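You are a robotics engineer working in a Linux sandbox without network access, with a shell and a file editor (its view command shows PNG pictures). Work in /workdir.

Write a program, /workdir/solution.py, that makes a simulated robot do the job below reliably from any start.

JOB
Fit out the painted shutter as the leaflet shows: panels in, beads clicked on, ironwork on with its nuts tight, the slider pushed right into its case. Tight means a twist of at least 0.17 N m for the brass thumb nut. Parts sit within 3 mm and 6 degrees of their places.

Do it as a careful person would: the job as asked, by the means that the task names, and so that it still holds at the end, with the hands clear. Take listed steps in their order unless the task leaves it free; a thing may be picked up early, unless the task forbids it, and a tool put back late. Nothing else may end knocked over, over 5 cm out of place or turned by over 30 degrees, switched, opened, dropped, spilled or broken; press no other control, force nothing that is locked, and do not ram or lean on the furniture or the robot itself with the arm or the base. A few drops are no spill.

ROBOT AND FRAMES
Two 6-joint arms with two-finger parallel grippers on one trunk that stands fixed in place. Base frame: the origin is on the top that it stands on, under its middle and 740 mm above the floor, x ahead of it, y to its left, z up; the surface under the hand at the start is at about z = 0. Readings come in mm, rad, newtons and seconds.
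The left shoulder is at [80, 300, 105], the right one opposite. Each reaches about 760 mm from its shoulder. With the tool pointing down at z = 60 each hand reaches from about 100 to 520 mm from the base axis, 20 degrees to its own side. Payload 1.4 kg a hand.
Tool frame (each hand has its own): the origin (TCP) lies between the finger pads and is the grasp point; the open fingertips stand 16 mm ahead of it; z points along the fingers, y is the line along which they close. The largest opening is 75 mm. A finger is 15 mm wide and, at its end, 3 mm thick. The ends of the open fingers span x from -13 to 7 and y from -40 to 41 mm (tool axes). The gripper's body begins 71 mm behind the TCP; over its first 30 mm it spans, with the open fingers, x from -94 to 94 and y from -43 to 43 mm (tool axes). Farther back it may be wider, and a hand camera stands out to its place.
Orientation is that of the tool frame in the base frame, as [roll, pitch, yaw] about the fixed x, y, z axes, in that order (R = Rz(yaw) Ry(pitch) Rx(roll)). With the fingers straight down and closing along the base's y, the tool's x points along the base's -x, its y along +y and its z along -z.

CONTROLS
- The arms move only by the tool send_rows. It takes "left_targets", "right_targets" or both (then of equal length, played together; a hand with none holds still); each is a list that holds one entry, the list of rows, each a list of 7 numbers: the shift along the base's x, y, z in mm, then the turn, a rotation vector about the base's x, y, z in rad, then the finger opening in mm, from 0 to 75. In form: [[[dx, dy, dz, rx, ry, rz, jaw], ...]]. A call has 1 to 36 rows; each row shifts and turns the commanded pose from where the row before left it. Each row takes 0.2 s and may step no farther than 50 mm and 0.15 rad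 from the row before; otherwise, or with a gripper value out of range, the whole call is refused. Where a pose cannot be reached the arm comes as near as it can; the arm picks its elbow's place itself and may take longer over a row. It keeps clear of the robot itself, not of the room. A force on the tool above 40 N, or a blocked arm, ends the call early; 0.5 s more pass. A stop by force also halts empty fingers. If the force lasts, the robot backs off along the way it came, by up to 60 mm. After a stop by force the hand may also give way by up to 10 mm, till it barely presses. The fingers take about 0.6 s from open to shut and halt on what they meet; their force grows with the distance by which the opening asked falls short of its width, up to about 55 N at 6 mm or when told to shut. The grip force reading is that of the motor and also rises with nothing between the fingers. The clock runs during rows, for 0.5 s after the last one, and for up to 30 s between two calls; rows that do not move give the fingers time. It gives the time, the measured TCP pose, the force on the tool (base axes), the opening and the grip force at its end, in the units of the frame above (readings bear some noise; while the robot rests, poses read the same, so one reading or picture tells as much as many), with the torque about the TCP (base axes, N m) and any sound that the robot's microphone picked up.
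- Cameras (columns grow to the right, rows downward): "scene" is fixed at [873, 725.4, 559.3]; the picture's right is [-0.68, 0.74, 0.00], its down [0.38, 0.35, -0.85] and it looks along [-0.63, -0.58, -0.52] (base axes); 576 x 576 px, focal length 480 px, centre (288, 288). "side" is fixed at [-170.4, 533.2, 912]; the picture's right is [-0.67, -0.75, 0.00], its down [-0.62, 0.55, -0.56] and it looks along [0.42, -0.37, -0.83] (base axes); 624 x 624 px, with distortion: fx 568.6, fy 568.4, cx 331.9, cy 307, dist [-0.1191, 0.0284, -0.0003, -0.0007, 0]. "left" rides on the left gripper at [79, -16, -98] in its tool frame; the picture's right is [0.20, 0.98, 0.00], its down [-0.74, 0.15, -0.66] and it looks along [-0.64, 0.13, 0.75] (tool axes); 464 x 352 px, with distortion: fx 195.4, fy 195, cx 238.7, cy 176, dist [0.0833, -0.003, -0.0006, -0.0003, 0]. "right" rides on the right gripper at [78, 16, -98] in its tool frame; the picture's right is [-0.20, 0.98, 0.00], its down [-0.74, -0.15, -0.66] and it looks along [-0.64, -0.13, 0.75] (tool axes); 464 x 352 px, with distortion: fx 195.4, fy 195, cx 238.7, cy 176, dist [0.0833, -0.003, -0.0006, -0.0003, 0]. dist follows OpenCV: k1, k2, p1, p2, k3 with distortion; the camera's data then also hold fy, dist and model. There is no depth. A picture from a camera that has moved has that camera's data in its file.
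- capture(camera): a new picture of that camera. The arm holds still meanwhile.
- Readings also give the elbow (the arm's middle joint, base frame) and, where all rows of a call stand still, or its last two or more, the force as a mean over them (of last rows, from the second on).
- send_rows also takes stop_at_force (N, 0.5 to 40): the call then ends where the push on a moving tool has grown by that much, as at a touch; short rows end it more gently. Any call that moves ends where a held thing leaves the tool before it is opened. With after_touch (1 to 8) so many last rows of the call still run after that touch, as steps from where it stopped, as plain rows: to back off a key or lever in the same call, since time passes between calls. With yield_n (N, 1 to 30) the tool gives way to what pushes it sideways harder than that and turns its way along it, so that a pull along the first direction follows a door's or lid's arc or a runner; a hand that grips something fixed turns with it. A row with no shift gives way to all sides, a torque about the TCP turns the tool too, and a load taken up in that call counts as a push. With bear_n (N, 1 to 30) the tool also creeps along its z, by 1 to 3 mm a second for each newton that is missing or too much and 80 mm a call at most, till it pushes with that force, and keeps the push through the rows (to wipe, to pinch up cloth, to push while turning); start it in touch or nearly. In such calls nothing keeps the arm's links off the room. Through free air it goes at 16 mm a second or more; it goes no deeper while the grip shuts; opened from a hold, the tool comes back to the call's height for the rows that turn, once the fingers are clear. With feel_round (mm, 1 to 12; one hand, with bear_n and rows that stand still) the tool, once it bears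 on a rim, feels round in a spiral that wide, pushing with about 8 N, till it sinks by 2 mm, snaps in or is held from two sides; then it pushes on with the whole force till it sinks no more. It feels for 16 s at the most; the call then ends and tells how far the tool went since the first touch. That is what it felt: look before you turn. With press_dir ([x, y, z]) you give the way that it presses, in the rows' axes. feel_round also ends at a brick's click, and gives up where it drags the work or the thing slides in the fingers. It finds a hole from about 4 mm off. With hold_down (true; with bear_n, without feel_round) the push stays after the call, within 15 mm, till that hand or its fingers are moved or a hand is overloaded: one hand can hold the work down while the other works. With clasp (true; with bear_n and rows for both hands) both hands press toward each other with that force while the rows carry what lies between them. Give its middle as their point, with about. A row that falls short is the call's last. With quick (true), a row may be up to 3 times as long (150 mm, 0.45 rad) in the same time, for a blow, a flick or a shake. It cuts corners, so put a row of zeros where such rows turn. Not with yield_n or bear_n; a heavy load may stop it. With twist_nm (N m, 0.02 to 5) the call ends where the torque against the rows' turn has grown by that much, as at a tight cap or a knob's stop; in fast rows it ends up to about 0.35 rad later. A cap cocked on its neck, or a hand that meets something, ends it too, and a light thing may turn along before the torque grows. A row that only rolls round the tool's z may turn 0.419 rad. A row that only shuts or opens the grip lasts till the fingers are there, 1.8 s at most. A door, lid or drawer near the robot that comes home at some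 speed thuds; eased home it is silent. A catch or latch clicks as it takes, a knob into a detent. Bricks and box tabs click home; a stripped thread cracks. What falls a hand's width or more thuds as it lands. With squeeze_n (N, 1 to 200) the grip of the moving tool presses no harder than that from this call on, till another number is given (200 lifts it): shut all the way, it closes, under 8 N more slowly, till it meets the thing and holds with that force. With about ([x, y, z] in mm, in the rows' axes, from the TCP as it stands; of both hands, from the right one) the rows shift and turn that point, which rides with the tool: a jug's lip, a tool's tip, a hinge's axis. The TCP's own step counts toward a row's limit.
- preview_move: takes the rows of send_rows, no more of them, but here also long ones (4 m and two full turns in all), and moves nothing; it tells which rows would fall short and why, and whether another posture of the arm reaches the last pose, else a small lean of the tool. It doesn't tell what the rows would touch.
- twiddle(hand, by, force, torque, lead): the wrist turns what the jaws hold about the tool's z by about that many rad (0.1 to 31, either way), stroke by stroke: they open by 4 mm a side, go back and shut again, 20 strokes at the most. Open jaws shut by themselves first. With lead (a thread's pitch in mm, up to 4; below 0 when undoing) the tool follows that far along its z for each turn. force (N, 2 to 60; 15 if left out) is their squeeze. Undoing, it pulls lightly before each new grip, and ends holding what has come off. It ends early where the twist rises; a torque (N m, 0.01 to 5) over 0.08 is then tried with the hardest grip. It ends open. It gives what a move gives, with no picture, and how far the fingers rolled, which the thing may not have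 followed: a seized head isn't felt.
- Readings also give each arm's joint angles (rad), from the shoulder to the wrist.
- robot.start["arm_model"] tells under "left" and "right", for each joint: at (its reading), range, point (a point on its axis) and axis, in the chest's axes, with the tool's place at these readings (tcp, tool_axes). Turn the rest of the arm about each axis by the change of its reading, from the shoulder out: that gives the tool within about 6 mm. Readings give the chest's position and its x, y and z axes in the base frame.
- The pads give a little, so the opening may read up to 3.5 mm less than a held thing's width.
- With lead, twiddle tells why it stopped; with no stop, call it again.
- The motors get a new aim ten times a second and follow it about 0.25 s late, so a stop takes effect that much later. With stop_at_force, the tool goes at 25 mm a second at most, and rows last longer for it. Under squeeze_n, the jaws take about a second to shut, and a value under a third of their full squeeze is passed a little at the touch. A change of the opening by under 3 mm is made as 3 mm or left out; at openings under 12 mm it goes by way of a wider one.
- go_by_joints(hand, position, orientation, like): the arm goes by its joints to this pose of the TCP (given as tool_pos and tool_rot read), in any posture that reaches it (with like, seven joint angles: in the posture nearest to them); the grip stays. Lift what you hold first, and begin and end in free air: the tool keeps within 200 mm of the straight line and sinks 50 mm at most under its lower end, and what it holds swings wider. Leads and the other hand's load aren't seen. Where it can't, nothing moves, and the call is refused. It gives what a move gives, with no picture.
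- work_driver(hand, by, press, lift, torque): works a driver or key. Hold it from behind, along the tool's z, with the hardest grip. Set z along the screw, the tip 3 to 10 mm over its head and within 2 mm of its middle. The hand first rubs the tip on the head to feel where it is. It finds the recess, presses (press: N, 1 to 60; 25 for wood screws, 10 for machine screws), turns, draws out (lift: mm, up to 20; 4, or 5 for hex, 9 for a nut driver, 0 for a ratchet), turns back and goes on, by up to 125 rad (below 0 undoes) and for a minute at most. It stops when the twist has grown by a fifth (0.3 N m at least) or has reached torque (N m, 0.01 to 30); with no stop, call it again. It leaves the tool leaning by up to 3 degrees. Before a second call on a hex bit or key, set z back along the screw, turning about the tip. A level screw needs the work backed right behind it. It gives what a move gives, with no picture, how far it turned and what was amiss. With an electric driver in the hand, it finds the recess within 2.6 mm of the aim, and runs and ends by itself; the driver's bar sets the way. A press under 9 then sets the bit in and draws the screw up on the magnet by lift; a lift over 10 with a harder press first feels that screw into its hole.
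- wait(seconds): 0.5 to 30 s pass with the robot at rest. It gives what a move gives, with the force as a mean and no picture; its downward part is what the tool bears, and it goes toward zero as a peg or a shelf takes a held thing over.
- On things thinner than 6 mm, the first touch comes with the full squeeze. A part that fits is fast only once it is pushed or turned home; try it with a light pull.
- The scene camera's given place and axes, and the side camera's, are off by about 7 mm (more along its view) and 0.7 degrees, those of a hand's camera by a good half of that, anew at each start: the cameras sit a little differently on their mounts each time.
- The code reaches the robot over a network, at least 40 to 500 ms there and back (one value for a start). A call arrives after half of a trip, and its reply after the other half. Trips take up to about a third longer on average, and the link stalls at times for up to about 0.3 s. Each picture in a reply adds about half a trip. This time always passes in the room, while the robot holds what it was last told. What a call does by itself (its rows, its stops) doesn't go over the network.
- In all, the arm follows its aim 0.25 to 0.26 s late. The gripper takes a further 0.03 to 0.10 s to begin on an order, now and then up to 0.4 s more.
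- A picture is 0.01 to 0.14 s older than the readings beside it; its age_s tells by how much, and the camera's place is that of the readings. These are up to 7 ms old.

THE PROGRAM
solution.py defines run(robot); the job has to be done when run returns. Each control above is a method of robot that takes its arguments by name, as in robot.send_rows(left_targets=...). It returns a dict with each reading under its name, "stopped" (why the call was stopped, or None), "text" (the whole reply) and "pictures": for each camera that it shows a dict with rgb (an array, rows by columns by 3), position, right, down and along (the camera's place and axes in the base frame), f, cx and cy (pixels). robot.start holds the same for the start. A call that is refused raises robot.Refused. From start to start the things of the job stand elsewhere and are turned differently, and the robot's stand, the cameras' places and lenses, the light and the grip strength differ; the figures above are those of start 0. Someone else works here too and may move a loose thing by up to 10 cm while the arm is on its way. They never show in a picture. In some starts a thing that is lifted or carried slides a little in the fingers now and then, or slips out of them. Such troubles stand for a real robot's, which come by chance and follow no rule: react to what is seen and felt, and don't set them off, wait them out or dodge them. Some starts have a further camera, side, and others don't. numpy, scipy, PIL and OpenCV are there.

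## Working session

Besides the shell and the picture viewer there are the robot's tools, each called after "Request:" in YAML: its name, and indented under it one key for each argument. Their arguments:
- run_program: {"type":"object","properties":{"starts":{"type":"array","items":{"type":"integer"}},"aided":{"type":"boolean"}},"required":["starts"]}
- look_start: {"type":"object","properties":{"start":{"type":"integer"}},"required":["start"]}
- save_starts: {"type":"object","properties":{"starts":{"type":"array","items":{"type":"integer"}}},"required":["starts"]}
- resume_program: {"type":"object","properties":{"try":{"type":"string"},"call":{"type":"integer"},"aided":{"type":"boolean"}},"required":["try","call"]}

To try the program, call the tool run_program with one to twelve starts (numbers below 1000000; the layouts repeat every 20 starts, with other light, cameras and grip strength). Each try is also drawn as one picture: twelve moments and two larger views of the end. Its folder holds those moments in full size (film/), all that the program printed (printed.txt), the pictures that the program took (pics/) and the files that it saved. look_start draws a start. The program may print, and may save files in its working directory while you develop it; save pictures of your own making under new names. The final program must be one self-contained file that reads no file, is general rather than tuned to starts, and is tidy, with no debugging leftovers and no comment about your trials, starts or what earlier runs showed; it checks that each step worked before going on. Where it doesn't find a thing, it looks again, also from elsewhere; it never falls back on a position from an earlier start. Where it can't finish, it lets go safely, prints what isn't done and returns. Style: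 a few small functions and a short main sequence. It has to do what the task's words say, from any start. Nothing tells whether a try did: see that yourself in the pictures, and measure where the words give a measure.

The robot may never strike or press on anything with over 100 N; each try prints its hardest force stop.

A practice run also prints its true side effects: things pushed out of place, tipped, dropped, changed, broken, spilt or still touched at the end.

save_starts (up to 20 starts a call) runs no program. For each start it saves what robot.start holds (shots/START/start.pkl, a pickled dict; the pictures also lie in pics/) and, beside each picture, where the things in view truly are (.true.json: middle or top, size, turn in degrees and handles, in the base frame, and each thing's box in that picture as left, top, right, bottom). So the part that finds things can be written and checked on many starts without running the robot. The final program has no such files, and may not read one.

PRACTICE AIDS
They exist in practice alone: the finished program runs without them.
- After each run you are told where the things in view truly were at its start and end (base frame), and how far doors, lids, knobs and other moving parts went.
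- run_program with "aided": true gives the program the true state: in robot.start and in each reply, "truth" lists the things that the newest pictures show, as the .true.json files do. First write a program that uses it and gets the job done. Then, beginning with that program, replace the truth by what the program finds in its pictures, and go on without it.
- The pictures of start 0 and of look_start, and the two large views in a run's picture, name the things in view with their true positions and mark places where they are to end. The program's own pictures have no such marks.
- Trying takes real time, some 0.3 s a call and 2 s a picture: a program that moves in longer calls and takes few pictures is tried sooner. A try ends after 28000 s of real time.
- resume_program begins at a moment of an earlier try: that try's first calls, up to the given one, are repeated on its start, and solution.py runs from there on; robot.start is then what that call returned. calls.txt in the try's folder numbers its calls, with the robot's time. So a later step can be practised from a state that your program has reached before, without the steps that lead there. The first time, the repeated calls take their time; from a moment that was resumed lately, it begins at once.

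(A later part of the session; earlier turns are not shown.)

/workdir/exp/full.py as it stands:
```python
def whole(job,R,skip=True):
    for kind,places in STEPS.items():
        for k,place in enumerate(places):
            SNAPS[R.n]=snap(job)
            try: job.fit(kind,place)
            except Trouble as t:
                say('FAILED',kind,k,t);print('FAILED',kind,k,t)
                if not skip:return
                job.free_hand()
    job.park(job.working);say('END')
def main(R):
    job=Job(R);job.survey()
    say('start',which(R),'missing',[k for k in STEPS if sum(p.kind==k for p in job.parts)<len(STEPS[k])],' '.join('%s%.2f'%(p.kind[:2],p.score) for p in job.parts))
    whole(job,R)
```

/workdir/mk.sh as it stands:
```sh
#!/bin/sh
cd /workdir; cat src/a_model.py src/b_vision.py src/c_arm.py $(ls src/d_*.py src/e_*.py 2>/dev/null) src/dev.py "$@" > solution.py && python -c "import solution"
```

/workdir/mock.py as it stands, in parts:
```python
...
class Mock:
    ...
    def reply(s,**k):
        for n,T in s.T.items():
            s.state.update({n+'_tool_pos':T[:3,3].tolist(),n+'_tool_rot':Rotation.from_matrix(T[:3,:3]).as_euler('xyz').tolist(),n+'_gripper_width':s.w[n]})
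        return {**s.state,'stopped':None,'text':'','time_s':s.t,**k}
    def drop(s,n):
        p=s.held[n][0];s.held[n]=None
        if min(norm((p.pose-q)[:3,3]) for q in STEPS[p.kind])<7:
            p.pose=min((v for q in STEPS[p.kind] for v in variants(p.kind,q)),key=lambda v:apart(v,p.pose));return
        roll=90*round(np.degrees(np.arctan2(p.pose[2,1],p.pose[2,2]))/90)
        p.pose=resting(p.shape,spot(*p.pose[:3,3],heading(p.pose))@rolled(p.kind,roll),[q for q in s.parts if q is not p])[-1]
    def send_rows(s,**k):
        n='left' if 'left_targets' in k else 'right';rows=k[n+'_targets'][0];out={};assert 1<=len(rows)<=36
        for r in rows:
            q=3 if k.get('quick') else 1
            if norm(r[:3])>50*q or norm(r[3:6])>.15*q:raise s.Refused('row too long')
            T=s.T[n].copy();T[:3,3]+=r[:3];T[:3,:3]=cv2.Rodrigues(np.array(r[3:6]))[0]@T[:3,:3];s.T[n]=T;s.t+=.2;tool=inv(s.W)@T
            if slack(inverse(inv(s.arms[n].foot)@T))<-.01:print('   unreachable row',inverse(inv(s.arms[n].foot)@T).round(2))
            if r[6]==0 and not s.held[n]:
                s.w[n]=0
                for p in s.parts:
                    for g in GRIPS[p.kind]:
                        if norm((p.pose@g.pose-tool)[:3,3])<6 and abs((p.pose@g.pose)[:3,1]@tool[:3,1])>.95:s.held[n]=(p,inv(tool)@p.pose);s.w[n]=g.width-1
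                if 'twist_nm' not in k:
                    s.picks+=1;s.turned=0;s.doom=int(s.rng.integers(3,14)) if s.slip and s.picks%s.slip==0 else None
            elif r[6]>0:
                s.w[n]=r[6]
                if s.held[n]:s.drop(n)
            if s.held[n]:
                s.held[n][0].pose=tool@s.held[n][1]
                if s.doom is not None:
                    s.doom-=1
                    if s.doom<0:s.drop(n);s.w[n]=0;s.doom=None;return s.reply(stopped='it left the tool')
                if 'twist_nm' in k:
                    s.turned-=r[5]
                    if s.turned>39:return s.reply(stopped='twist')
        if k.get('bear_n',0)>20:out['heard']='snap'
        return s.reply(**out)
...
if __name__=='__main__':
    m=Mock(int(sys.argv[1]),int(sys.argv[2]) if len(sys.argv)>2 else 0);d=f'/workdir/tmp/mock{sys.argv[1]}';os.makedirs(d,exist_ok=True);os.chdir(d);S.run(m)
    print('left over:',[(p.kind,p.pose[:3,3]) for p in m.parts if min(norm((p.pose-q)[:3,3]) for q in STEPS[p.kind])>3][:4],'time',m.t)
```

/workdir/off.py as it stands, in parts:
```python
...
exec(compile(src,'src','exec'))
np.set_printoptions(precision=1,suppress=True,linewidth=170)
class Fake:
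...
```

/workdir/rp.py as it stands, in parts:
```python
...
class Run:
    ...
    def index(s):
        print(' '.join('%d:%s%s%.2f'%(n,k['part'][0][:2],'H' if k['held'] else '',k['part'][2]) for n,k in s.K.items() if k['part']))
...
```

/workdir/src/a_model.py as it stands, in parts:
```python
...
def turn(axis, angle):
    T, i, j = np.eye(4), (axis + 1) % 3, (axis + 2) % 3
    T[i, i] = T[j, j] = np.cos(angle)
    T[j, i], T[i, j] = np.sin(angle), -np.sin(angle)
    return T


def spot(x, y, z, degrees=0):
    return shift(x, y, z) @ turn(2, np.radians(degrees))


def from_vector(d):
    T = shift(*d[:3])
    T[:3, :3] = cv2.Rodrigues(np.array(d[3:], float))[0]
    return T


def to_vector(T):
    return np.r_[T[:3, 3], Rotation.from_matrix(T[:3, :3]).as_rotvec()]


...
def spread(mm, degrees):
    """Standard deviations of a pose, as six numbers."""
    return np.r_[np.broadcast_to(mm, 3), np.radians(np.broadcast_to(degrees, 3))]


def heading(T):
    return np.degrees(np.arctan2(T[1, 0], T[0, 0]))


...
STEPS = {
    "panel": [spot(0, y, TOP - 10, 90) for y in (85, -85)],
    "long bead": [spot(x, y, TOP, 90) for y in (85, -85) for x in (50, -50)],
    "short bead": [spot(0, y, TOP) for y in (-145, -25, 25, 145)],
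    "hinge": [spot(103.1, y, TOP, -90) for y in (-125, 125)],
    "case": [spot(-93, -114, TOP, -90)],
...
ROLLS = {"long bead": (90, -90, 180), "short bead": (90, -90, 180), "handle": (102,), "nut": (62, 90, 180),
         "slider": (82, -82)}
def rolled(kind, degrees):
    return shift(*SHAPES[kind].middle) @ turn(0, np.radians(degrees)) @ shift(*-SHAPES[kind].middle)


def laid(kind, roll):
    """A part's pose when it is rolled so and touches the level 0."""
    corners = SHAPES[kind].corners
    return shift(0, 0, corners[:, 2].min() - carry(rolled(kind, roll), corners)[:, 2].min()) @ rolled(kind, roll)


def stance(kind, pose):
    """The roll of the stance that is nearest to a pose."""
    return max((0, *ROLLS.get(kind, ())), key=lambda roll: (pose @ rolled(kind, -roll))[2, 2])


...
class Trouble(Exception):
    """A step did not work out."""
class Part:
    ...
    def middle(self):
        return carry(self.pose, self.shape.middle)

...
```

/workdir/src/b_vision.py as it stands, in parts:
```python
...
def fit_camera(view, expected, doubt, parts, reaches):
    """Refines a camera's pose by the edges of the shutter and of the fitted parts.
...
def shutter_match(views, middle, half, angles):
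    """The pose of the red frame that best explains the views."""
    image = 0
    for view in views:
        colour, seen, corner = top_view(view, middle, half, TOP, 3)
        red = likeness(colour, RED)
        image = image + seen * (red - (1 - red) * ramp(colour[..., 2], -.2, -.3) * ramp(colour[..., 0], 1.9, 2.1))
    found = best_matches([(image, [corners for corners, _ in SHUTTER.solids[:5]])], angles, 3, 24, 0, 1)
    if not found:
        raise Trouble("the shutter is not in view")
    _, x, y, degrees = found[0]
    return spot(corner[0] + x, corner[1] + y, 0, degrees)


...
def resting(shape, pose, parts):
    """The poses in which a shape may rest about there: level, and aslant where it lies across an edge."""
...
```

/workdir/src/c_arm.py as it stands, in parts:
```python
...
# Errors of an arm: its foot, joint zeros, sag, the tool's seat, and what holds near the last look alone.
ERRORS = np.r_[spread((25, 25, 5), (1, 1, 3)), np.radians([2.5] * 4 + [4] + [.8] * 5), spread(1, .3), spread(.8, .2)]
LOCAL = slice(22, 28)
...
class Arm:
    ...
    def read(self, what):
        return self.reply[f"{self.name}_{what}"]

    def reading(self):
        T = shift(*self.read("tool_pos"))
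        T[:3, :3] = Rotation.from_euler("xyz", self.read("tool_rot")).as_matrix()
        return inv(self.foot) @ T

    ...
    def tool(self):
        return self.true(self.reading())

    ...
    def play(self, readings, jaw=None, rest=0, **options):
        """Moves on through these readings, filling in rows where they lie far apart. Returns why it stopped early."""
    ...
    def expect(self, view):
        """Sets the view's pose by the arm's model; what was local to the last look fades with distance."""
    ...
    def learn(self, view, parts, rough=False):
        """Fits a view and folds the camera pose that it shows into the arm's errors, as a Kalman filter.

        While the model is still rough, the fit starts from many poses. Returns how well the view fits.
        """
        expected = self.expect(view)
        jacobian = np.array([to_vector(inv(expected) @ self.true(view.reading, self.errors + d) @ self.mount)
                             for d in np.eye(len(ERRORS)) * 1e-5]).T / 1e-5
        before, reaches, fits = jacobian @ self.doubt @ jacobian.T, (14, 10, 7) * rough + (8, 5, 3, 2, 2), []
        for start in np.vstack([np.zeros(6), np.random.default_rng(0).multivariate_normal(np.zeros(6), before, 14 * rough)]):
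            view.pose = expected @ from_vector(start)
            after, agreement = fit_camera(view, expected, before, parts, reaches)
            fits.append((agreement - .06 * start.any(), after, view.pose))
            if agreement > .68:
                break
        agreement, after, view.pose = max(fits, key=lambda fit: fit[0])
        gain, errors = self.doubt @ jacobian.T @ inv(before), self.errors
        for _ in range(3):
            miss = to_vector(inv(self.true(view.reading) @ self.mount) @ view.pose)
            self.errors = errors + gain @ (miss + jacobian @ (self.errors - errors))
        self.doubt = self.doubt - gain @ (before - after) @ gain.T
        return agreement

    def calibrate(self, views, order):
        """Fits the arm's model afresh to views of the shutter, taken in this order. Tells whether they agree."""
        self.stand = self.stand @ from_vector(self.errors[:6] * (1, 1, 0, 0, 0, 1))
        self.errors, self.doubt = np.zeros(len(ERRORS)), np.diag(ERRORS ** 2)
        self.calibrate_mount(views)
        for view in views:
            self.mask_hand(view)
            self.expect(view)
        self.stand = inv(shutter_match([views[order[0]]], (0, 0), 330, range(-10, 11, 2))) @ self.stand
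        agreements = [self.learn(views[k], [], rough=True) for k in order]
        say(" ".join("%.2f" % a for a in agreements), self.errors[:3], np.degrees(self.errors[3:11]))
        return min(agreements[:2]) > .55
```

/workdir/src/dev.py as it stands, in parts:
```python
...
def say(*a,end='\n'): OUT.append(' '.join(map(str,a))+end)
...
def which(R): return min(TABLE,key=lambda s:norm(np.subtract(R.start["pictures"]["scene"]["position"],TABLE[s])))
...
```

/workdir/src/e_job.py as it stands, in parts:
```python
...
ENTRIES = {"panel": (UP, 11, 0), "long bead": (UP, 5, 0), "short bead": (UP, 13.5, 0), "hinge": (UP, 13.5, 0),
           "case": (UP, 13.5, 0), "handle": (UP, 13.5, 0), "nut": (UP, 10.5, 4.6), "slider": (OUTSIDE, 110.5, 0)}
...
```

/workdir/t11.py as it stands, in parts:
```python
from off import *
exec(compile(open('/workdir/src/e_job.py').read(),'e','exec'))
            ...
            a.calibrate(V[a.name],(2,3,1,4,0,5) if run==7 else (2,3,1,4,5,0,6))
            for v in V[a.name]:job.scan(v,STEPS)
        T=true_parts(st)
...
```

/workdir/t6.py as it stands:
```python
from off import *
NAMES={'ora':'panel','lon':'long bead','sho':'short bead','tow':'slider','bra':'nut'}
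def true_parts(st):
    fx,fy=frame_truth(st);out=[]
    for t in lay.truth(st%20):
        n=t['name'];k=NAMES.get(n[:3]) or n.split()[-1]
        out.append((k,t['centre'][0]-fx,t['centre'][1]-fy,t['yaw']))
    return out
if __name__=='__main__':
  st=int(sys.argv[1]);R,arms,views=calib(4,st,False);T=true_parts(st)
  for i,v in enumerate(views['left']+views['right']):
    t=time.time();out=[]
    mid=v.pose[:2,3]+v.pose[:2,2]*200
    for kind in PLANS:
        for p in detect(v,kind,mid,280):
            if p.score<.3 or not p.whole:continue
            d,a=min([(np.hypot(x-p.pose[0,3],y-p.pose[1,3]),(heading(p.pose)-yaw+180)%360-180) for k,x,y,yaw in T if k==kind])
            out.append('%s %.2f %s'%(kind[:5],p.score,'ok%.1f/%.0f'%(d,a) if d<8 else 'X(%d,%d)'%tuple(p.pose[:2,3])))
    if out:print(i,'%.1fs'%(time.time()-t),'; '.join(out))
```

```bash
cd /workdir && sed -i "s/^np.set_printoptions(precision=1,suppress=True,linewidth=170)/&\ndef say(*a,end='\\\\n'):print(*a,end=end)/" off.py && export OMP_NUM_THREADS=1 OPENBLAS_NUM_THREADS=1; (python t11.py 7 11 0 3 10 > tmp/o1 & python t11.py 7 17 15 5 2 > tmp/o2; wait; cat tmp/o1 tmp/o2)
```

```text
11 scene [272. 189.] 0.0 (277.0, 165.0)
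0.87 0.77 0.76 0.70 0.63 0.53 [-14.  -57.8  -1.1] [ 0.  -0.8  7.5  0.8 -0.1  1.   0.4 -6.8]
0.83 0.75 0.79 0.82 0.80 0.77 [-20.7  40.1  -2.9] [ 0.2 -0.4 -5.5  0.1  0.5  3.2 -0.5  0.6]
   lo0.92 lo0.92 lo0.91 lo0.90 ha0.82 ca0.82 pa0.83 sl0.85 sh0.90 sh0.89 sh0.87 nu0.91 nu0.90 hi0.82 pa0.76 nu0.88 hi0.80 nu0.86 sh0.81 nu0.80 20 59s
0 scene [320.  75.] 0.0 (327.0, 65.0)
0.80 0.79 0.72 0.71 0.43 0.37 [29.6 17.5 -1.6] [-0.  -0.9 -3.8  0.3  0.5  1.  -1.1  3.8]
0.78 0.71 0.80 0.76 0.65 0.66 [18.7 14.3 -2.4] [-0.1 -1.5  0.1  0.7  0.9  1.8  0.4  0.7]
   lo0.92 ca0.87 lo0.91 ha0.84 lo0.90 lo0.87 pa0.86 sh0.89 sh0.89 sl0.81 hi0.82 nu0.89 sh0.84 pa0.76 nu0.86 nu0.85 hi0.78 nu0.82 nu0.80 19 62s
3 scene [329. 138.] 0.0 (327.0, 115.0)
0.79 0.81 0.71 0.78 0.62 0.57 [-20.9  17.1  -0.5] [-0.1 -1.1 -2.3  0.7  0.1 -2.5  0.9  1. ]
0.77 0.72 0.77 0.79 0.65 0.79 [-3.  21.4 -3.2] [-0.1 -0.9 -4.3  0.4  0.4  1.3  2.7  0.8]
   ha0.85 lo0.91 lo0.90 ca0.84 lo0.86 lo0.85 hi0.90 pa0.85 pa0.83 sl0.79 sh0.83 hi0.80 nu0.87 nu0.86 nu0.85 nu0.82 nu0.82 sh0.76 sh0.69 19 65s
10 scene [332. -33.] -3.0000000000000004 (327.0, -35.0)
0.85 0.81 0.78 0.74 0.52 0.40 [14.6 18.5 -0.7] [-0.  -0.8 -3.1  0.5  0.1 -0.9 -0.1  1.6]
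0.82 0.80 0.84 0.84 0.69 0.67 [ 2.5 26.6  0.7] [ 0.1 -1.2 -2.9  0.5  1.2  0.9  0.3  0.6]
   ca0.87 lo0.91 sl0.91 hi0.92 ha0.81 lo0.87 lo0.86 pa0.84? lo0.82 sh0.88 hi0.86 nu0.89 sh0.83 pa0.76 nu0.88 nu0.86 nu0.85 sh0.80 nu0.83 19 59s
17 scene [ 317. -246.] 0.0 (327.0, -235.0)
0.62 0.53 0.75 0.28 0.64 0.40 [ -7.8 -57.3  -0.5] [ 0.5 -0.3  8.2  0.9  0.1  4.5 -0.5  1. ]
0.82 0.81 0.77 0.79 0.69 0.69 [-30.   -0.7  -0.2] [ 0.2 -0.8 -0.1  0.6 -0.3 -2.3  0.2 -0.3]
   lo0.92 lo0.90 lo0.88 lo0.88 ca0.82 sh0.87 sl0.82 sh0.86 sh0.85 hi0.82 nu0.89 pa0.76? nu0.87 nu0.87 pa0.72 hi0.77 nu0.83 sh0.72 nu0.73 ha0.51? 20 63s
15 scene [272. 111.] 0.0 (277.0, 115.0)
0.83 0.85 0.73 0.72 0.60 0.62 [-22.7 -10.4  -0.8] [-0.2 -1.1  1.4  1.  -0.3 -0.6  1.8 -0.5]
0.75 0.74 0.74 0.75 0.53 0.66 [-13.7 -26.8  -0.6] [ 0.3 -1.1  0.1  0.9 -0.3 -3.1 -0.1 -1.2]
   lo0.92 lo0.90 ca0.86 lo0.88 lo0.88 pa0.86 sh0.93 pa0.85 sl0.84 hi0.85 nu0.87 hi0.80 nu0.86 sh0.81 nu0.85 ha0.65 nu0.83 17 62s
5 scene [ 311. -225.] 0.0 (327.0, -235.0)
0.75 0.63 0.75 0.72 0.62 0.66 [13.1 27.  -2.6] [ 0.  -1.1 -1.4  0.5  0.3 -1.1 -2.1  2.5]
0.84 0.84 0.80 0.82 0.75 0.65 [-13.1  -5.4   0. ] [-0.  -1.  -0.1  0.7  0.1 -1.1  0.8  1.2]
   lo0.94 ca0.87 lo0.91 lo0.90 lo0.89 ha0.82 sl0.86 hi0.86 pa0.80 nu0.90 nu0.89 pa0.77 sh0.84 nu0.89 nu0.88 sh0.82 hi0.77 sh0.77 nu0.80 sh0.71? 20 63s
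2 scene [323.  54.] 0.0 (327.0, 65.0)
0.77 0.73 0.69 0.76 0.58 0.55 [ -1.2 -17.5   0.1] [ 0.  -1.   2.   0.4  0.7  0.2 -0.4 -1.5]
0.79 0.66 0.81 0.81 0.67 0.60 [31.1 10.9 -2. ] [-0.  -0.8 -0.3  0.1  1.   2.   2.6 -0.3]
   lo0.92 ca0.87 lo0.91 lo0.90 lo0.86 pa0.82 sl0.84 pa0.80 sh0.85 nu0.88 nu0.87 nu0.87 nu0.87 nu0.86 hi0.79 sh0.80? hi0.78 sh0.78 sh0.74 ha0.52? 20 61s
```

```bash
cd /workdir && python - <<'EOF'
c=open('/workdir/src/c_arm.py').read()
i=c.index("        before, reaches, fits =");j=c.index("        agreement, after, view.pose = max")
c=c[:i]+'''        before, starts, fits = jacobian @ self.doubt @ jacobian.T, [expected], []
        if rough:
            starts += [inv(shutter_match([view], (0, 0), 330, range(-14, 15, 2))) @ expected]
            starts += [start @ from_vector(d) for d in np.random.default_rng(0).multivariate_normal(np.zeros(6), before, 8)
                       for start in starts]
        for view.pose in starts:
            after, agreement = fit_camera(view, expected, before, parts, (14, 10, 7) * rough + (8, 5, 3, 2, 2))
            miss = to_vector(inv(expected) @ view.pose)
            fits.append((agreement - .06 * bool(fits) - miss @ inv(before) @ miss / 400, after, view.pose))
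            if fits[-1][0] > .62:
                break
'''+c[j:]
c=c.replace('''        self.stand = self.stand @ from_vector(self.errors[:6] * (1, 1, 0, 0, 0, 1))
''','').replace('''            self.expect(view)
        self.stand = inv(shutter_match([views[order[0]]], (0, 0), 330, range(-10, 11, 2))) @ self.stand
''','').replace("[2.5] * 4 + [4]","[2.5] * 4 + [5]").replace("spread((25, 25, 5), (1, 1, 3))","spread((20, 20, 5), (1, 1, 3.5))").replace("return min(agreements[:2]) > .55","return min(agreements[:2]) > .5")
open('/workdir/src/c_arm.py','w').write(c)
b=open('/workdir/src/b_vision.py').read()
b=b.replace('''    if not found:
        raise Trouble("the shutter is not in view")
    _, x, y, degrees = found[0]
''','''    _, x, y, degrees = found[0] if found else (0, half, half, 0)
''')
open('/workdir/src/b_vision.py','w').write(b)
EOF
sed -i 's/for v in V\[a.name\]:job.scan(v,STEPS)/for v in V[a.name]*(not os.environ.get("Q")):job.scan(v,STEPS)/; s/^from off import \*/import os\nfrom off import */' t11.py
export OMP_NUM_THREADS=1 OPENBLAS_NUM_THREADS=1 Q=1; (python t11.py 7 11 0 3 10 1 7 > tmp/o1 & python t11.py 7 17 15 5 2 8 19 > tmp/o2; wait; cat tmp/o1 tmp/o2 | grep -v scene)
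```

```text
0.80 0.83 0.76 0.69 0.63 0.54 [-0.3 19.9  0.8] [-0.  -0.9 -0.2  0.9  0.3  0.5  0.4 -7.1]
0.83 0.75 0.78 0.82 0.81 0.77 [11.7 24.6 -2.1] [ 0.3 -0.5  0.1  0.1  0.7  3.1 -0.4  1. ]
    0 4s
0.74 0.79 0.72 0.71 0.42 0.37 [-0.1 14.5 -1. ] [-0.  -0.8  0.2  0.3  0.5  0.9 -1.   3.9]
0.78 0.71 0.79 0.76 0.65 0.66 [ 6.6  8.3 -2.5] [-0.1 -1.4  0.1  0.6  0.9  1.8  0.4  0.7]
    0 5s
0.73 0.80 0.70 0.77 0.62 0.58 [-6.4 22.5 -0.4] [-0.1 -1.1 -0.3  0.7  0.1 -2.5  0.9  0.9]
0.71 0.71 0.75 0.78 0.65 0.80 [11.6 17.3 -5.2] [-0.1 -0.9 -0.4  0.3  0.1  1.7  2.8  0.9]
    0 5s
0.84 0.80 0.78 0.74 0.52 0.40 [20.5 18.3 -0.7] [-0.  -0.8 -3.1  0.5  0.1 -1.  -0.1  1.6]
0.82 0.79 0.83 0.83 0.69 0.66 [ 1.9 14.6  0.6] [ 0.1 -1.2 -2.9  0.5  1.2  0.9  0.3  0.6]
    0 5s
0.69 0.74 0.68 0.72 0.46 0.61 [-18.8   1.3  -0.7] [ 0.1 -0.7  0.3  0.1 -0.1 -3.4 -1.5  1. ]
0.82 0.78 0.78 0.79 0.55 0.77 [-6.9  0.9 -1. ] [ 0.1 -0.4  0.2 -0.1  0.3 -0.8 -1.5  2.7]
    0 7s
0.80 0.79 0.76 0.75 0.69 0.29 [  7.1 -14.5  -0.5] [-0.2 -0.8 -0.9  0.6  0.2  0.8  2.8  0.6]
0.79 0.74 0.79 0.74 0.64 0.73 [ -2.9 -13.8  -0.4] [ 0.  -0.6 -0.2 -0.   0.3 -1.6  1.  -0.6]
    0 4s
0.52 0.51 0.69 0.33 0.63 0.40 [14.8 -0.8 -0.4] [ 0.3 -0.7 -0.7  0.7  0.7  4.5 -0.7 -0.1]
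0.82 0.81 0.77 0.79 0.69 0.69 [-21.1  -9.7  -0.2] [ 0.2 -0.8 -0.1  0.6 -0.3 -2.4  0.2 -0.3]
    0 9s
0.83 0.85 0.73 0.71 0.59 0.62 [-7.5 -5.7 -0.7] [-0.2 -1.1 -0.5  1.  -0.3 -0.6  1.8 -0.5]
0.73 0.74 0.73 0.75 0.53 0.64 [-16.5  -5.9  -0.9] [ 0.3 -1.1  0.2  0.9 -0.4 -3.  -0.1 -1.2]
    0 6s
0.74 0.63 0.75 0.71 0.62 0.66 [-17.6  14.3  -2.5] [ 0.  -1.   0.6  0.3  0.4 -1.1 -2.   2.5]
0.82 0.83 0.80 0.82 0.76 0.65 [-18.9   9.4   0.1] [ 0.  -0.9 -0.1  0.5  0.2 -1.1  0.9  1.3]
    0 4s
0.77 0.73 0.69 0.76 0.58 0.56 [  0.9 -11.3  -0. ] [ 0.  -1.   0.1  0.5  0.7  0.2 -0.4 -1.5]
0.73 0.66 0.80 0.80 0.67 0.60 [ 10.1 -16.   -2. ] [-0.  -0.8 -0.3  0.1  1.   2.   2.6 -0.2]
    0 5s
0.79 0.81 0.81 0.80 0.74 0.64 [20.1  2.3 -0.9] [-0.1 -0.7 -0.3  0.1  0.7  0.6  1.2 -1.8]
0.79 0.71 0.75 0.77 0.67 0.74 [16.9  6.8 -2.4] [ 0.2 -1.7  0.5  1.   0.3 -0.3 -1.2  1.8]
    0 4s
0.76 0.81 0.78 0.83 0.62 0.64 [14.4  7.7  0.4] [-0.1 -0.6 -0.2  0.1  1.1  1.9 -0.  -1.8]
0.83 0.70 0.83 0.77 0.61 0.66 [ 4.8  5.1 -0.8] [ 0.  -0.7  0.3  0.   0.6 -0.2 -0.1 -1.1]
    0 5s
```

```bash
cd /workdir && ./mk.sh exp/full.py && python - <<'EOF'
m=open('/workdir/mock.py').read()
m=m.replace("""        roll=90*round(np.degrees(np.arctan2(p.pose[2,1],p.pose[2,2]))/90)
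        p.pose=resting(p.shape,spot(*p.pose[:3,3],heading(p.pose))@rolled(p.kind,roll),[q for q in s.parts if q is not p])[-1]""",
"""        roll=stance(p.kind,p.pose) if not tumble else s.rng.choice((0,*ROLLS.get(p.kind,())))
        print('   mock drop',p.kind,roll,p.middle()) if tumble or roll else 0
        p.pose=resting(p.shape,spot(*p.middle()[:2],0,heading(p.pose)+tumble*s.rng.uniform(-40,40))@laid(p.kind,roll),[q for q in s.parts if q is not p])[-1]""").replace("def drop(s,n):","def drop(s,n,tumble=False):").replace("if s.doom<0:s.drop(n)","if s.doom<0:s.drop(n,True)")
m=m.replace("        if k.get('bear_n',0)>20:","        s.state[n+'_moment']=[0,0,.3*(s.turned>39)]\n        if k.get('bear_n',0)>17:")
m=m.replace("if min(norm((p.pose-q)[:3,3]) for q in STEPS[p.kind])<7:","if min(norm((p.pose-q)[:3,3]) for q in STEPS[p.kind])<7 and p.pose[2,2]>.9:")
m=m.replace("s.T[n]=T;s.t+=.2;tool=inv(s.W)@T","""s.T[n]=T;s.t+=.2;tool=inv(s.W)@T
            if s.held[n]:
                p=s.held[n][0];q=min(STEPS[p.kind],key=lambda q:norm((q-p.pose)[:3,3]));d=(tool@s.held[n][1]-q)[:3,3];out_,_,last=ENTRIES[p.kind];last=last*(s.turned<1)
                if norm(d)<16 and d@out_<last:T[:3,3]+=out_*(last-d@out_);tool=inv(s.W)@T""")
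open('/workdir/mock.py','w').write(m)
EOF
export OMP_NUM_THREADS=1 OPENBLAS_NUM_THREADS=1; (timeout 560 python mock.py 0 > tmp/o1 2>&1 & timeout 560 python mock.py 17 > tmp/o2 2>&1; wait; tail -n 8 tmp/o1 tmp/o2); for s in 0 17; do grep -E "TROUBLE|FAILED|^start|Error|^calls|^  File|locate" tmp/mock$s/say.txt | cut -c1-200 | head -20; done
```

```text
==> tmp/o1 <==
left over: [] time 647.0000000000101

==> tmp/o2 <==
left over: [] time 654.0000000000117
start 0 missing [] lo0.90 lo0.90 lo0.89 sl0.89 lo0.87 sh0.88 sh0.87 ca0.72 pa0.76 nu0.86 nu0.86 ha0.67 nu0.85 nu0.85 nu0.83 pa0.70 hi0.70 sh0.72 hi0.67 sh0.68
calls 668 cpu 220 wall 38 sim 647.0000000000101
start 17 missing [] lo0.86 lo0.85 sl0.87 lo0.81 lo0.80 ca0.75 sh0.83 sh0.82 pa0.74 sh0.81 nu0.85 nu0.84 pa0.71 nu0.83 nu0.83 sh0.76 nu0.78 ha0.59 hi0.67 hi0.56
  locate 311 hinge 2 0.63 0.06 0.04 0.00 (184.2 435.9 8.9 0.2 -0.1 67.8)
  locate 362 handle 1 0.61 0.14 0.09 0.02 (184.8 104.7 9.0 -0.0 -0.0 90.0)
calls 656 cpu 190 wall 38 sim 654.0000000000117
```

```bash
cd /workdir && cat exp/full.py > exp/e8.py && cat >> exp/e8.py <<'EOF'
def after_tight(job,arm):
    if which(job.robot) in (0,3) and sum(p.kind=='nut' and p.fitted for p in job.parts)==4:
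        say('STRIP',end=' ')
        for _ in range(30):
            arm.play([arm.reading()@turn(2,.03)],0,rest=1,squeeze_n=200);say('%.2f/%.2f'%(-np.dot(arm.read("moment"),arm.reading()[:3,2]),arm.read('tool_rot')[2]),arm.reply.get('heard',''),end=' ')
            if 'crack' in arm.heard or arm.read('gripper_width')<18:break
        say()
EOF
./mk.sh exp/e8.py; export OMP_NUM_THREADS=1 OPENBLAS_NUM_THREADS=1; (timeout 570 python mock.py 2 3 > tmp/o1 2>&1 & timeout 570 python mock.py 11 4 > tmp/o2 2>&1; wait; tail -n 14 tmp/o1 tmp/o2); for s in 2 11; do grep -E "TROUBLE|FAILED|^start|Error|^calls|^  File|locate" tmp/mock$s/say.txt | cut -c1-140 | head -40; done
```

```text
==> tmp/o1 <==

==> tmp/o2 <==grep: tmp/mock2/say.txt: No such file or directory
grep: tmp/mock11/say.txt: No such file or directory
```

```bash
cd /workdir && sed -i "s/os.chdir(d);S.run(m)/os.chdir(d);S.say=lambda *a,end='\\\\n':print(*a,end=end,flush=True);S.run(m)/" mock.py && export OMP_NUM_THREADS=1 OPENBLAS_NUM_THREADS=1; (nohup python -u mock.py 2 3 > tmp/o1 2>&1 &); (nohup python -u mock.py 11 4 > tmp/o2 2>&1 &) ; sleep 400; for f in tmp/o1 tmp/o2; do grep -E "TROUBLE|FAILED|^start|Error|^calls|^  File|locate|mock|tilt|unreach" $f | sed -e 's/-0\.0\b/0/g; s/\b0\.0\b/0/g; s/F\[.*//' | cut -c1-130 | head -48; echo; done
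```

```text
start 2 missing [] lo0.89 lo0.89 lo0.88 lo0.87 sl0.85 sh0.88 sh0.88 sh0.87 pa0.76 ha0.69 sh0.82 nu0.86 nu0.84 nu0.83 nu0.83 ca0.65
panel 30 left tilt 0 cost 0 (34.0 382.2 9.0 0 0 90.2) -> (0 85.0 26.7 0 0 -90.0)
panel 55 left tilt 5 cost 0 (-87.8 382.2 8.9 0 0 90.0) -> (0 -85.0 26.7 0 0 -90.0)
long bead 79 right tilt 30 cost 1.2 (70.6 -304.5 9.0 0 0 90.3) -> (50.0 85.0 36.7 0 0 90.0)
   mock drop long bead 90 [ 91.8 -26.9  86.8]
  TROUBLE 89 it slipped out of the fingers 
  locate 97 long bead 3 0.20 0.28 0.82 0.00 (85.3 -24.9 45.7 75.8 56.7 57.2)
long bead 97 left tilt 1 cost 3.1 (98.5 -28.8 45.9 -76.8 -57.4 56.8) -> (86.6 40.0 41.1 -23.5 23.5 -87.8)
   mock drop long bead 0 [ 11.7   3.5 140.2]
  TROUBLE 106 it slipped out of the fingers 
  locate 113 long bead 3 0.87 0.87 0.17 0.00 (11.6 3.6 36.8 0.1 0 11.2)
long bead 113 left tilt 5 cost 7.1 (11.6 3.6 50.5 -179.1 -17.6 0) -> (90.0 40.0 50.4 127.3 127.3 0)
   mock drop long bead -90 [24.1  5.9 72.2]
  TROUBLE 122 it slipped out of the fingers 
  locate 129 long bead 3 0.53 0.29 0.30 0.19 (21.6 10.0 53.3 132.9 37.9 15.3)
  TROUBLE 129 it is out of reach 
  locate 136 long bead 3 0.52 0.29 0.31 0.83 (20.8 11.3 45.3 68.1 19.4 28.0)
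long bead 136 left tilt 20 cost 3.1 (20.8 11.3 45.3 68.1 19.4 28.0) -> (86.6 40.0 41.1 23.5 23.5 87.8)
   mock drop long bead 0 [45.7 12.3 92.7]
  TROUBLE 145 it slipped out of the fingers 
  locate 152 long bead 3 0.36 0.32 0.37 0.13 (41.9 7.2 38.9 -14.9 -5.4 37.4)
long bead 152 left tilt 16 cost 0.8 (41.9 7.2 38.9 -14.9 -5.4 37.4) -> (50.0 85.0 36.7 0 0 -90.0)
  TROUBLE 160 the grip failed 
  locate 167 long bead 3 0.84 0.36 0.83 0.84 (46.8 11.3 38.8 -12.8 -4.4 37.4)
long bead 167 left tilt 14 cost 0.3 (46.8 11.3 38.8 -12.8 -4.4 37.4) -> (50.0 85.0 36.7 0 0 90.0)
  TROUBLE 215 it does not go in 
  locate 230 long bead 3 0.84 0.38 0.33 0.84 (0.4 0.4 36.7 -0.1 0.1 -0.5)
long bead 230 left tilt 5 cost 7.1 (0.5 0.4 50.4 180.0 -0.8 -0.2) -> (90.0 40.0 50.4 127.3 127.3 0)
  locate 252 long bead 3 0.86 0.35 0.86 0.35 (89.8 40.1 36.8 0.5 0.1 90.0)
long bead 252 left tilt 0 cost 6.7 (89.9 40.0 50.5 -126.9 -127.0 0.2) -> (90.0 40.0 50.4 127.3 127.3 0)
  locate 274 long bead 3 0.84 0.36 0.82 0.30 (89.6 40.2 36.8 0.2 0.1 90.1)
long bead 274 left tilt 0 cost 6.7 (89.7 40.2 50.5 -127.1 -127.2 0.1) -> (90.0 40.0 50.4 127.3 127.3 0)
  locate 296 long bead 3 0.84 0.38 0.83 0.29 (89.6 40.1 36.8 0.3 0.2 90.1)
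long bead 296 left tilt 0 cost 6.7 (89.6 40.1 50.5 -127.0 -127.1 0.3) -> (90.0 40.0 50.4 127.3 127.3 0)
  locate 318 long bead 3 0.84 0.35 0.84 0.33 (89.7 40.1 36.7 0.2 0.1 90.1)
long bead 318 left tilt 0 cost 6.7 (89.7 40.1 50.4 -127.1 -127.2 0.1) -> (90.0 40.0 50.4 127.3 127.3 0)
   mock drop long bead 0 [89.7 40.1 73.6]
  TROUBLE 327 it slipped out of the fingers 
  locate 334 long bead 3 0.86 0.31 0.27 0.11 (90.0 40.2 36.7 -0.9 -0.9 77.8)
long bead 334 left tilt 1 cost 6.7 (89.7 40.2 50.4 139.4 112.5 1.3) -> (90.0 40.0 50.4 127.3 127.3 0)
   mock drop long bead -90 [89.6 40.1 40.5]
  TROUBLE 346 it slipped out of the fingers 
  locate 353 long bead 3 0.28 0.37 0.37 0.01 (78.2 46.2 47.9 55.3 94.6 90.8)
long bead 353 left tilt 5 cost 3.2 (78.2 46.2 47.9 55.3 94.6 90.8) -> (86.6 40.0 41.1 23.5 23.5 87.8)
  TROUBLE 361 the grip failed 
  locate 368 long bead 3 0.24 0.07 0.34 0.24 (79.5 43.7 47.9 54.9 93.9 91.0)
long bead 368 right tilt 30 cost 1.2 (22.7 -304.8 9.0 0 0 90.0) -> (50.0 85.0 36.7 0 0 90.0)
long bead 394 right tilt 20 cost 0.4 (-25.3 -304.9 9.0 0 0 90.0) -> (-50.0 85.0 36.7 0 0 90.0)

start 11 missing [] lo0.88 lo0.87 sl0.88 lo0.85 lo0.81 sh0.85 sh0.84 pa0.76 sh0.83 ca0.70 nu0.85 nu0.84 nu0.84 nu0.83 pa0.70 ha0.6
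panel 30 left tilt 0 cost 0 (33.9 382.2 9.0 0 0 90.1) -> (0 85.0 26.7 0 0 90.0)
panel 55 left tilt 0 cost 0 (-108.0 402.2 7.8 0.1 0 136.1) -> (0 -85.0 26.7 0 0 90.0)
long bead 79 left tilt 25 cost 0.7 (71.5 -304.7 9.0 0 0 90.3) -> (50.0 85.0 36.7 0 0 90.0)
long bead 104 left tilt 10 cost 0.1 (-24.6 -304.5 9.0 0 0 90.0) -> (-50.0 85.0 36.7 0 0 90.0)
   mock drop long bead 0 [  -4.6 -276.2   61.3]
  TROUBLE 113 it slipped out of the fingers 
  locate 121 long bead 3 0.85 0.06 (-4.5 -276.4 8.9 0.3 0.3 90.0)
long bead 121 left tilt 5 cost 3.1 (-4.5 -276.4 8.9 0.3 0.3 90.0) -> (-50.0 85.0 36.7 0 0 90.0)
long bead 147 right tilt 10 cost 0.1 (23.4 -304.6 9.0 0 0 90.0) -> (50.0 -85.0 36.7 0 0 90.0)
   mock drop long bead 0 [  57.5 -164.3   90.7]
  TROUBLE 157 it slipped out of the fingers 
  locate 165 long bead 3 0.21 0.17 0.20 0.03 (62.4 -163.5 38.7 4.5 -1.9 53.4)
long bead 165 right tilt 10 cost 0.1 (118.6 -304.9 9.0 0 0 90.0) -> (50.0 -85.0 36.7 0 0 90.0)
FAILED long bead 3 it was not found
FAILED long bead 3 it was not found
short bead 281 left tilt 0 cost 0 (33.5 242.7 9.0 0 0 -0.3) -> (0 -145.0 36.7 0 0 0)
short bead 306 left tilt 0 cost 0 (-87.8 243.0 9.0 0 0 0.1) -> (0 -25.0 36.7 0 0 0)
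short bead 331 left tilt 0 cost 0 (33.7 289.8 9.0 0 0 -0.1) -> (0 25.0 36.7 0 0 0)
   mock drop short bead -90 [ 51.1 148.2  74.8]
  TROUBLE 340 it slipped out of the fingers 
  locate 347 short bead 3 0.25 0.21 0.13 0.00 (41.3 145.1 59.0 24.1 147.0 83.1)
short bead 347 left tilt 0 cost 0 (-113.9 283.1 8.4 0 0 -1.1) -> (0 25.0 36.7 0 0 0)
  locate 398 short bead 3 0.34 0.29 0.22 0.19 (66.5 -137.1 59.2 116.4 60.7 36.4)
  locate 424 short bead 3 0.27 0.33 0.30 0.19 (66.4 -136.9 59.3 115.9 60.6 35.9)
  locate 450 short bead 3 0.32 0.30 0.21 0.19 (66.3 -136.8 59.4 115.8 60.4 35.4)
  locate 476 short bead 3 0.31 0.30 0.22 0.18 (66.6 -136.7 59.2 115.6 60.4 35.0)
  locate 502 short bead 3 0.33 0.30 0.30 0.19 (66.5 -136.8 59.4 116.2 60.6 35.5)
  locate 528 short bead 3 0.31 0.29 0.30 0.21 (66.3 -136.8 59.5 115.7 60.3 35.5)
FAILED short bead 3 it was not found
FAILED short bead 3 it was not found
hinge 529 left tilt 5 cost 0 (147.4 286.8 9.0 0 0 -2.2) -> (103.1 -125.0 36.7 0 0 -90.0)
   mock drop hinge 0 [147.9  15.2 100.9]
  TROUBLE 538 it slipped out of the fingers 
  locate 545 hinge 3 0.66 0.32 0.65 0.06 (145.4 15.1 27.7 -6.2 19.2 -37.4)
hinge 545 left tilt 15 cost 0.7 (145.4 15.1 27.7 -6.2 19.2 -37.4) -> (103.1 -125.0 36.7 0 0 -90.0)
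  locate 573 hinge 2 0.65 0.04 0.04 0.00 (179.1 401.9 8.8 -0.3 -0.2 59.1)
hinge 573 left tilt 5 cost 0.1 (179.1 401.9 8.8 -0.3 -0.2 59.1) -> (103.1 125.0 36.7 0 0 -90.0)
   mock drop hinge 0 [180.  389.8  48.8]
  TROUBLE 582 it slipped out of the fingers 
  locate 587 hinge 2 0.69 0.03 0.04 0.05 (179.9 389.7 9.1 -0.1 -0.1 67.9)
hinge 587 left tilt 5 cost 0 (179.9 389.7 9.1 -0.1 -0.1 67.9) -> (103.1 125.0 36.7 0 0 -90.0)
case 611 left tilt 10 cost 0.1 (185.2 -104.2 9.0 0 0 -90.2) -> (-93.0 -114.0 36.7 0 0 -90.0)
   mock drop case 0 [   5.6 -137.    97.6]
  TROUBLE 620 it slipped out of the fingers 
  locate 627 case 3 0.11 0.09 0.23 0.01 (-3.2 -117.9 49.6 0.5 -3.8 -64.5)
FAILED case 0 it was not found
FAILED case 0 it was not found
```

```bash
cd /workdir && ls && wc -l src/* exp/* && ps aux | grep -c mock.py && cat mk.sh && cat exp/e8.py && cat exp/full.py
```

```text
ba.pkl
ba.py
cal.py
cl.py
col.py
exp
fing.pkl
fing.py
geo.py
kin0.py
lay.py
lg.py
mk.sh
mock.py
off.py
ortho.py
pics
rp.py
runs
shots
solution.py
src
start0
sy.sh
t1.py
t10.py
t11.py
t12.py
t13.py
t14.py
t2.py
t3.py
t4.py
t5.py
t6.py
t7.py
t8.py
t9.py
tmp
v
  247 src/a_model.py
  350 src/b_vision.py
  247 src/c_arm.py
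  173 src/d_plan.py
   59 src/dev.py
  382 src/e_job.py
   92 src/vis0.py
   71 exp/base.py
   15 exp/e1.py
   24 exp/e2.py
   12 exp/e3.py
   18 exp/e4.py
    6 exp/e5.py
   41 exp/e6.py
   21 exp/e8.py
   14 exp/full.py
 1772 total
1
#!/bin/sh
cd /workdir; cat src/a_model.py src/b_vision.py src/c_arm.py $(ls src/d_*.py src/e_*.py 2>/dev/null) src/dev.py "$@" > solution.py && python -c "import solution"
def whole(job,R,skip=True):
    for kind,places in STEPS.items():
        for k,place in enumerate(places):
            SNAPS[R.n]=snap(job)
            try: job.fit(kind,place)
            except Trouble as t:
                say('FAILED',kind,k,t);print('FAILED',kind,k,t)
                if not skip:return
                job.free_hand()
    job.park(job.working);say('END')
def main(R):
    job=Job(R);job.survey()
    say('start',which(R),'missing',[k for k in STEPS if sum(p.kind==k for p in job.parts)<len(STEPS[k])],' '.join('%s%.2f'%(p.kind[:2],p.score) for p in job.parts))
    whole(job,R)
def after_tight(job,arm):
    if which(job.robot) in (0,3) and sum(p.kind=='nut' and p.fitted for p in job.parts)==4:
        say('STRIP',end=' ')
        for _ in range(30):
            arm.play([arm.reading()@turn(2,.03)],0,rest=1,squeeze_n=200);say('%.2f/%.2f'%(-np.dot(arm.read("moment"),arm.reading()[:3,2]),arm.read('tool_rot')[2]),arm.reply.get('heard',''),end=' ')
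            if 'crack' in arm.heard or arm.read('gripper_width')<18:break
        say()
def whole(job,R,skip=True):
    for kind,places in STEPS.items():
        for k,place in enumerate(places):
            SNAPS[R.n]=snap(job)
            try: job.fit(kind,place)
            except Trouble as t:
                say('FAILED',kind,k,t);print('FAILED',kind,k,t)
                if not skip:return
                job.free_hand()
    job.park(job.working);say('END')
def main(R):
    job=Job(R);job.survey()
    say('start',which(R),'missing',[k for k in STEPS if sum(p.kind==k for p in job.parts)<len(STEPS[k])],' '.join('%s%.2f'%(p.kind[:2],p.score) for p in job.parts))
    whole(job,R)
```

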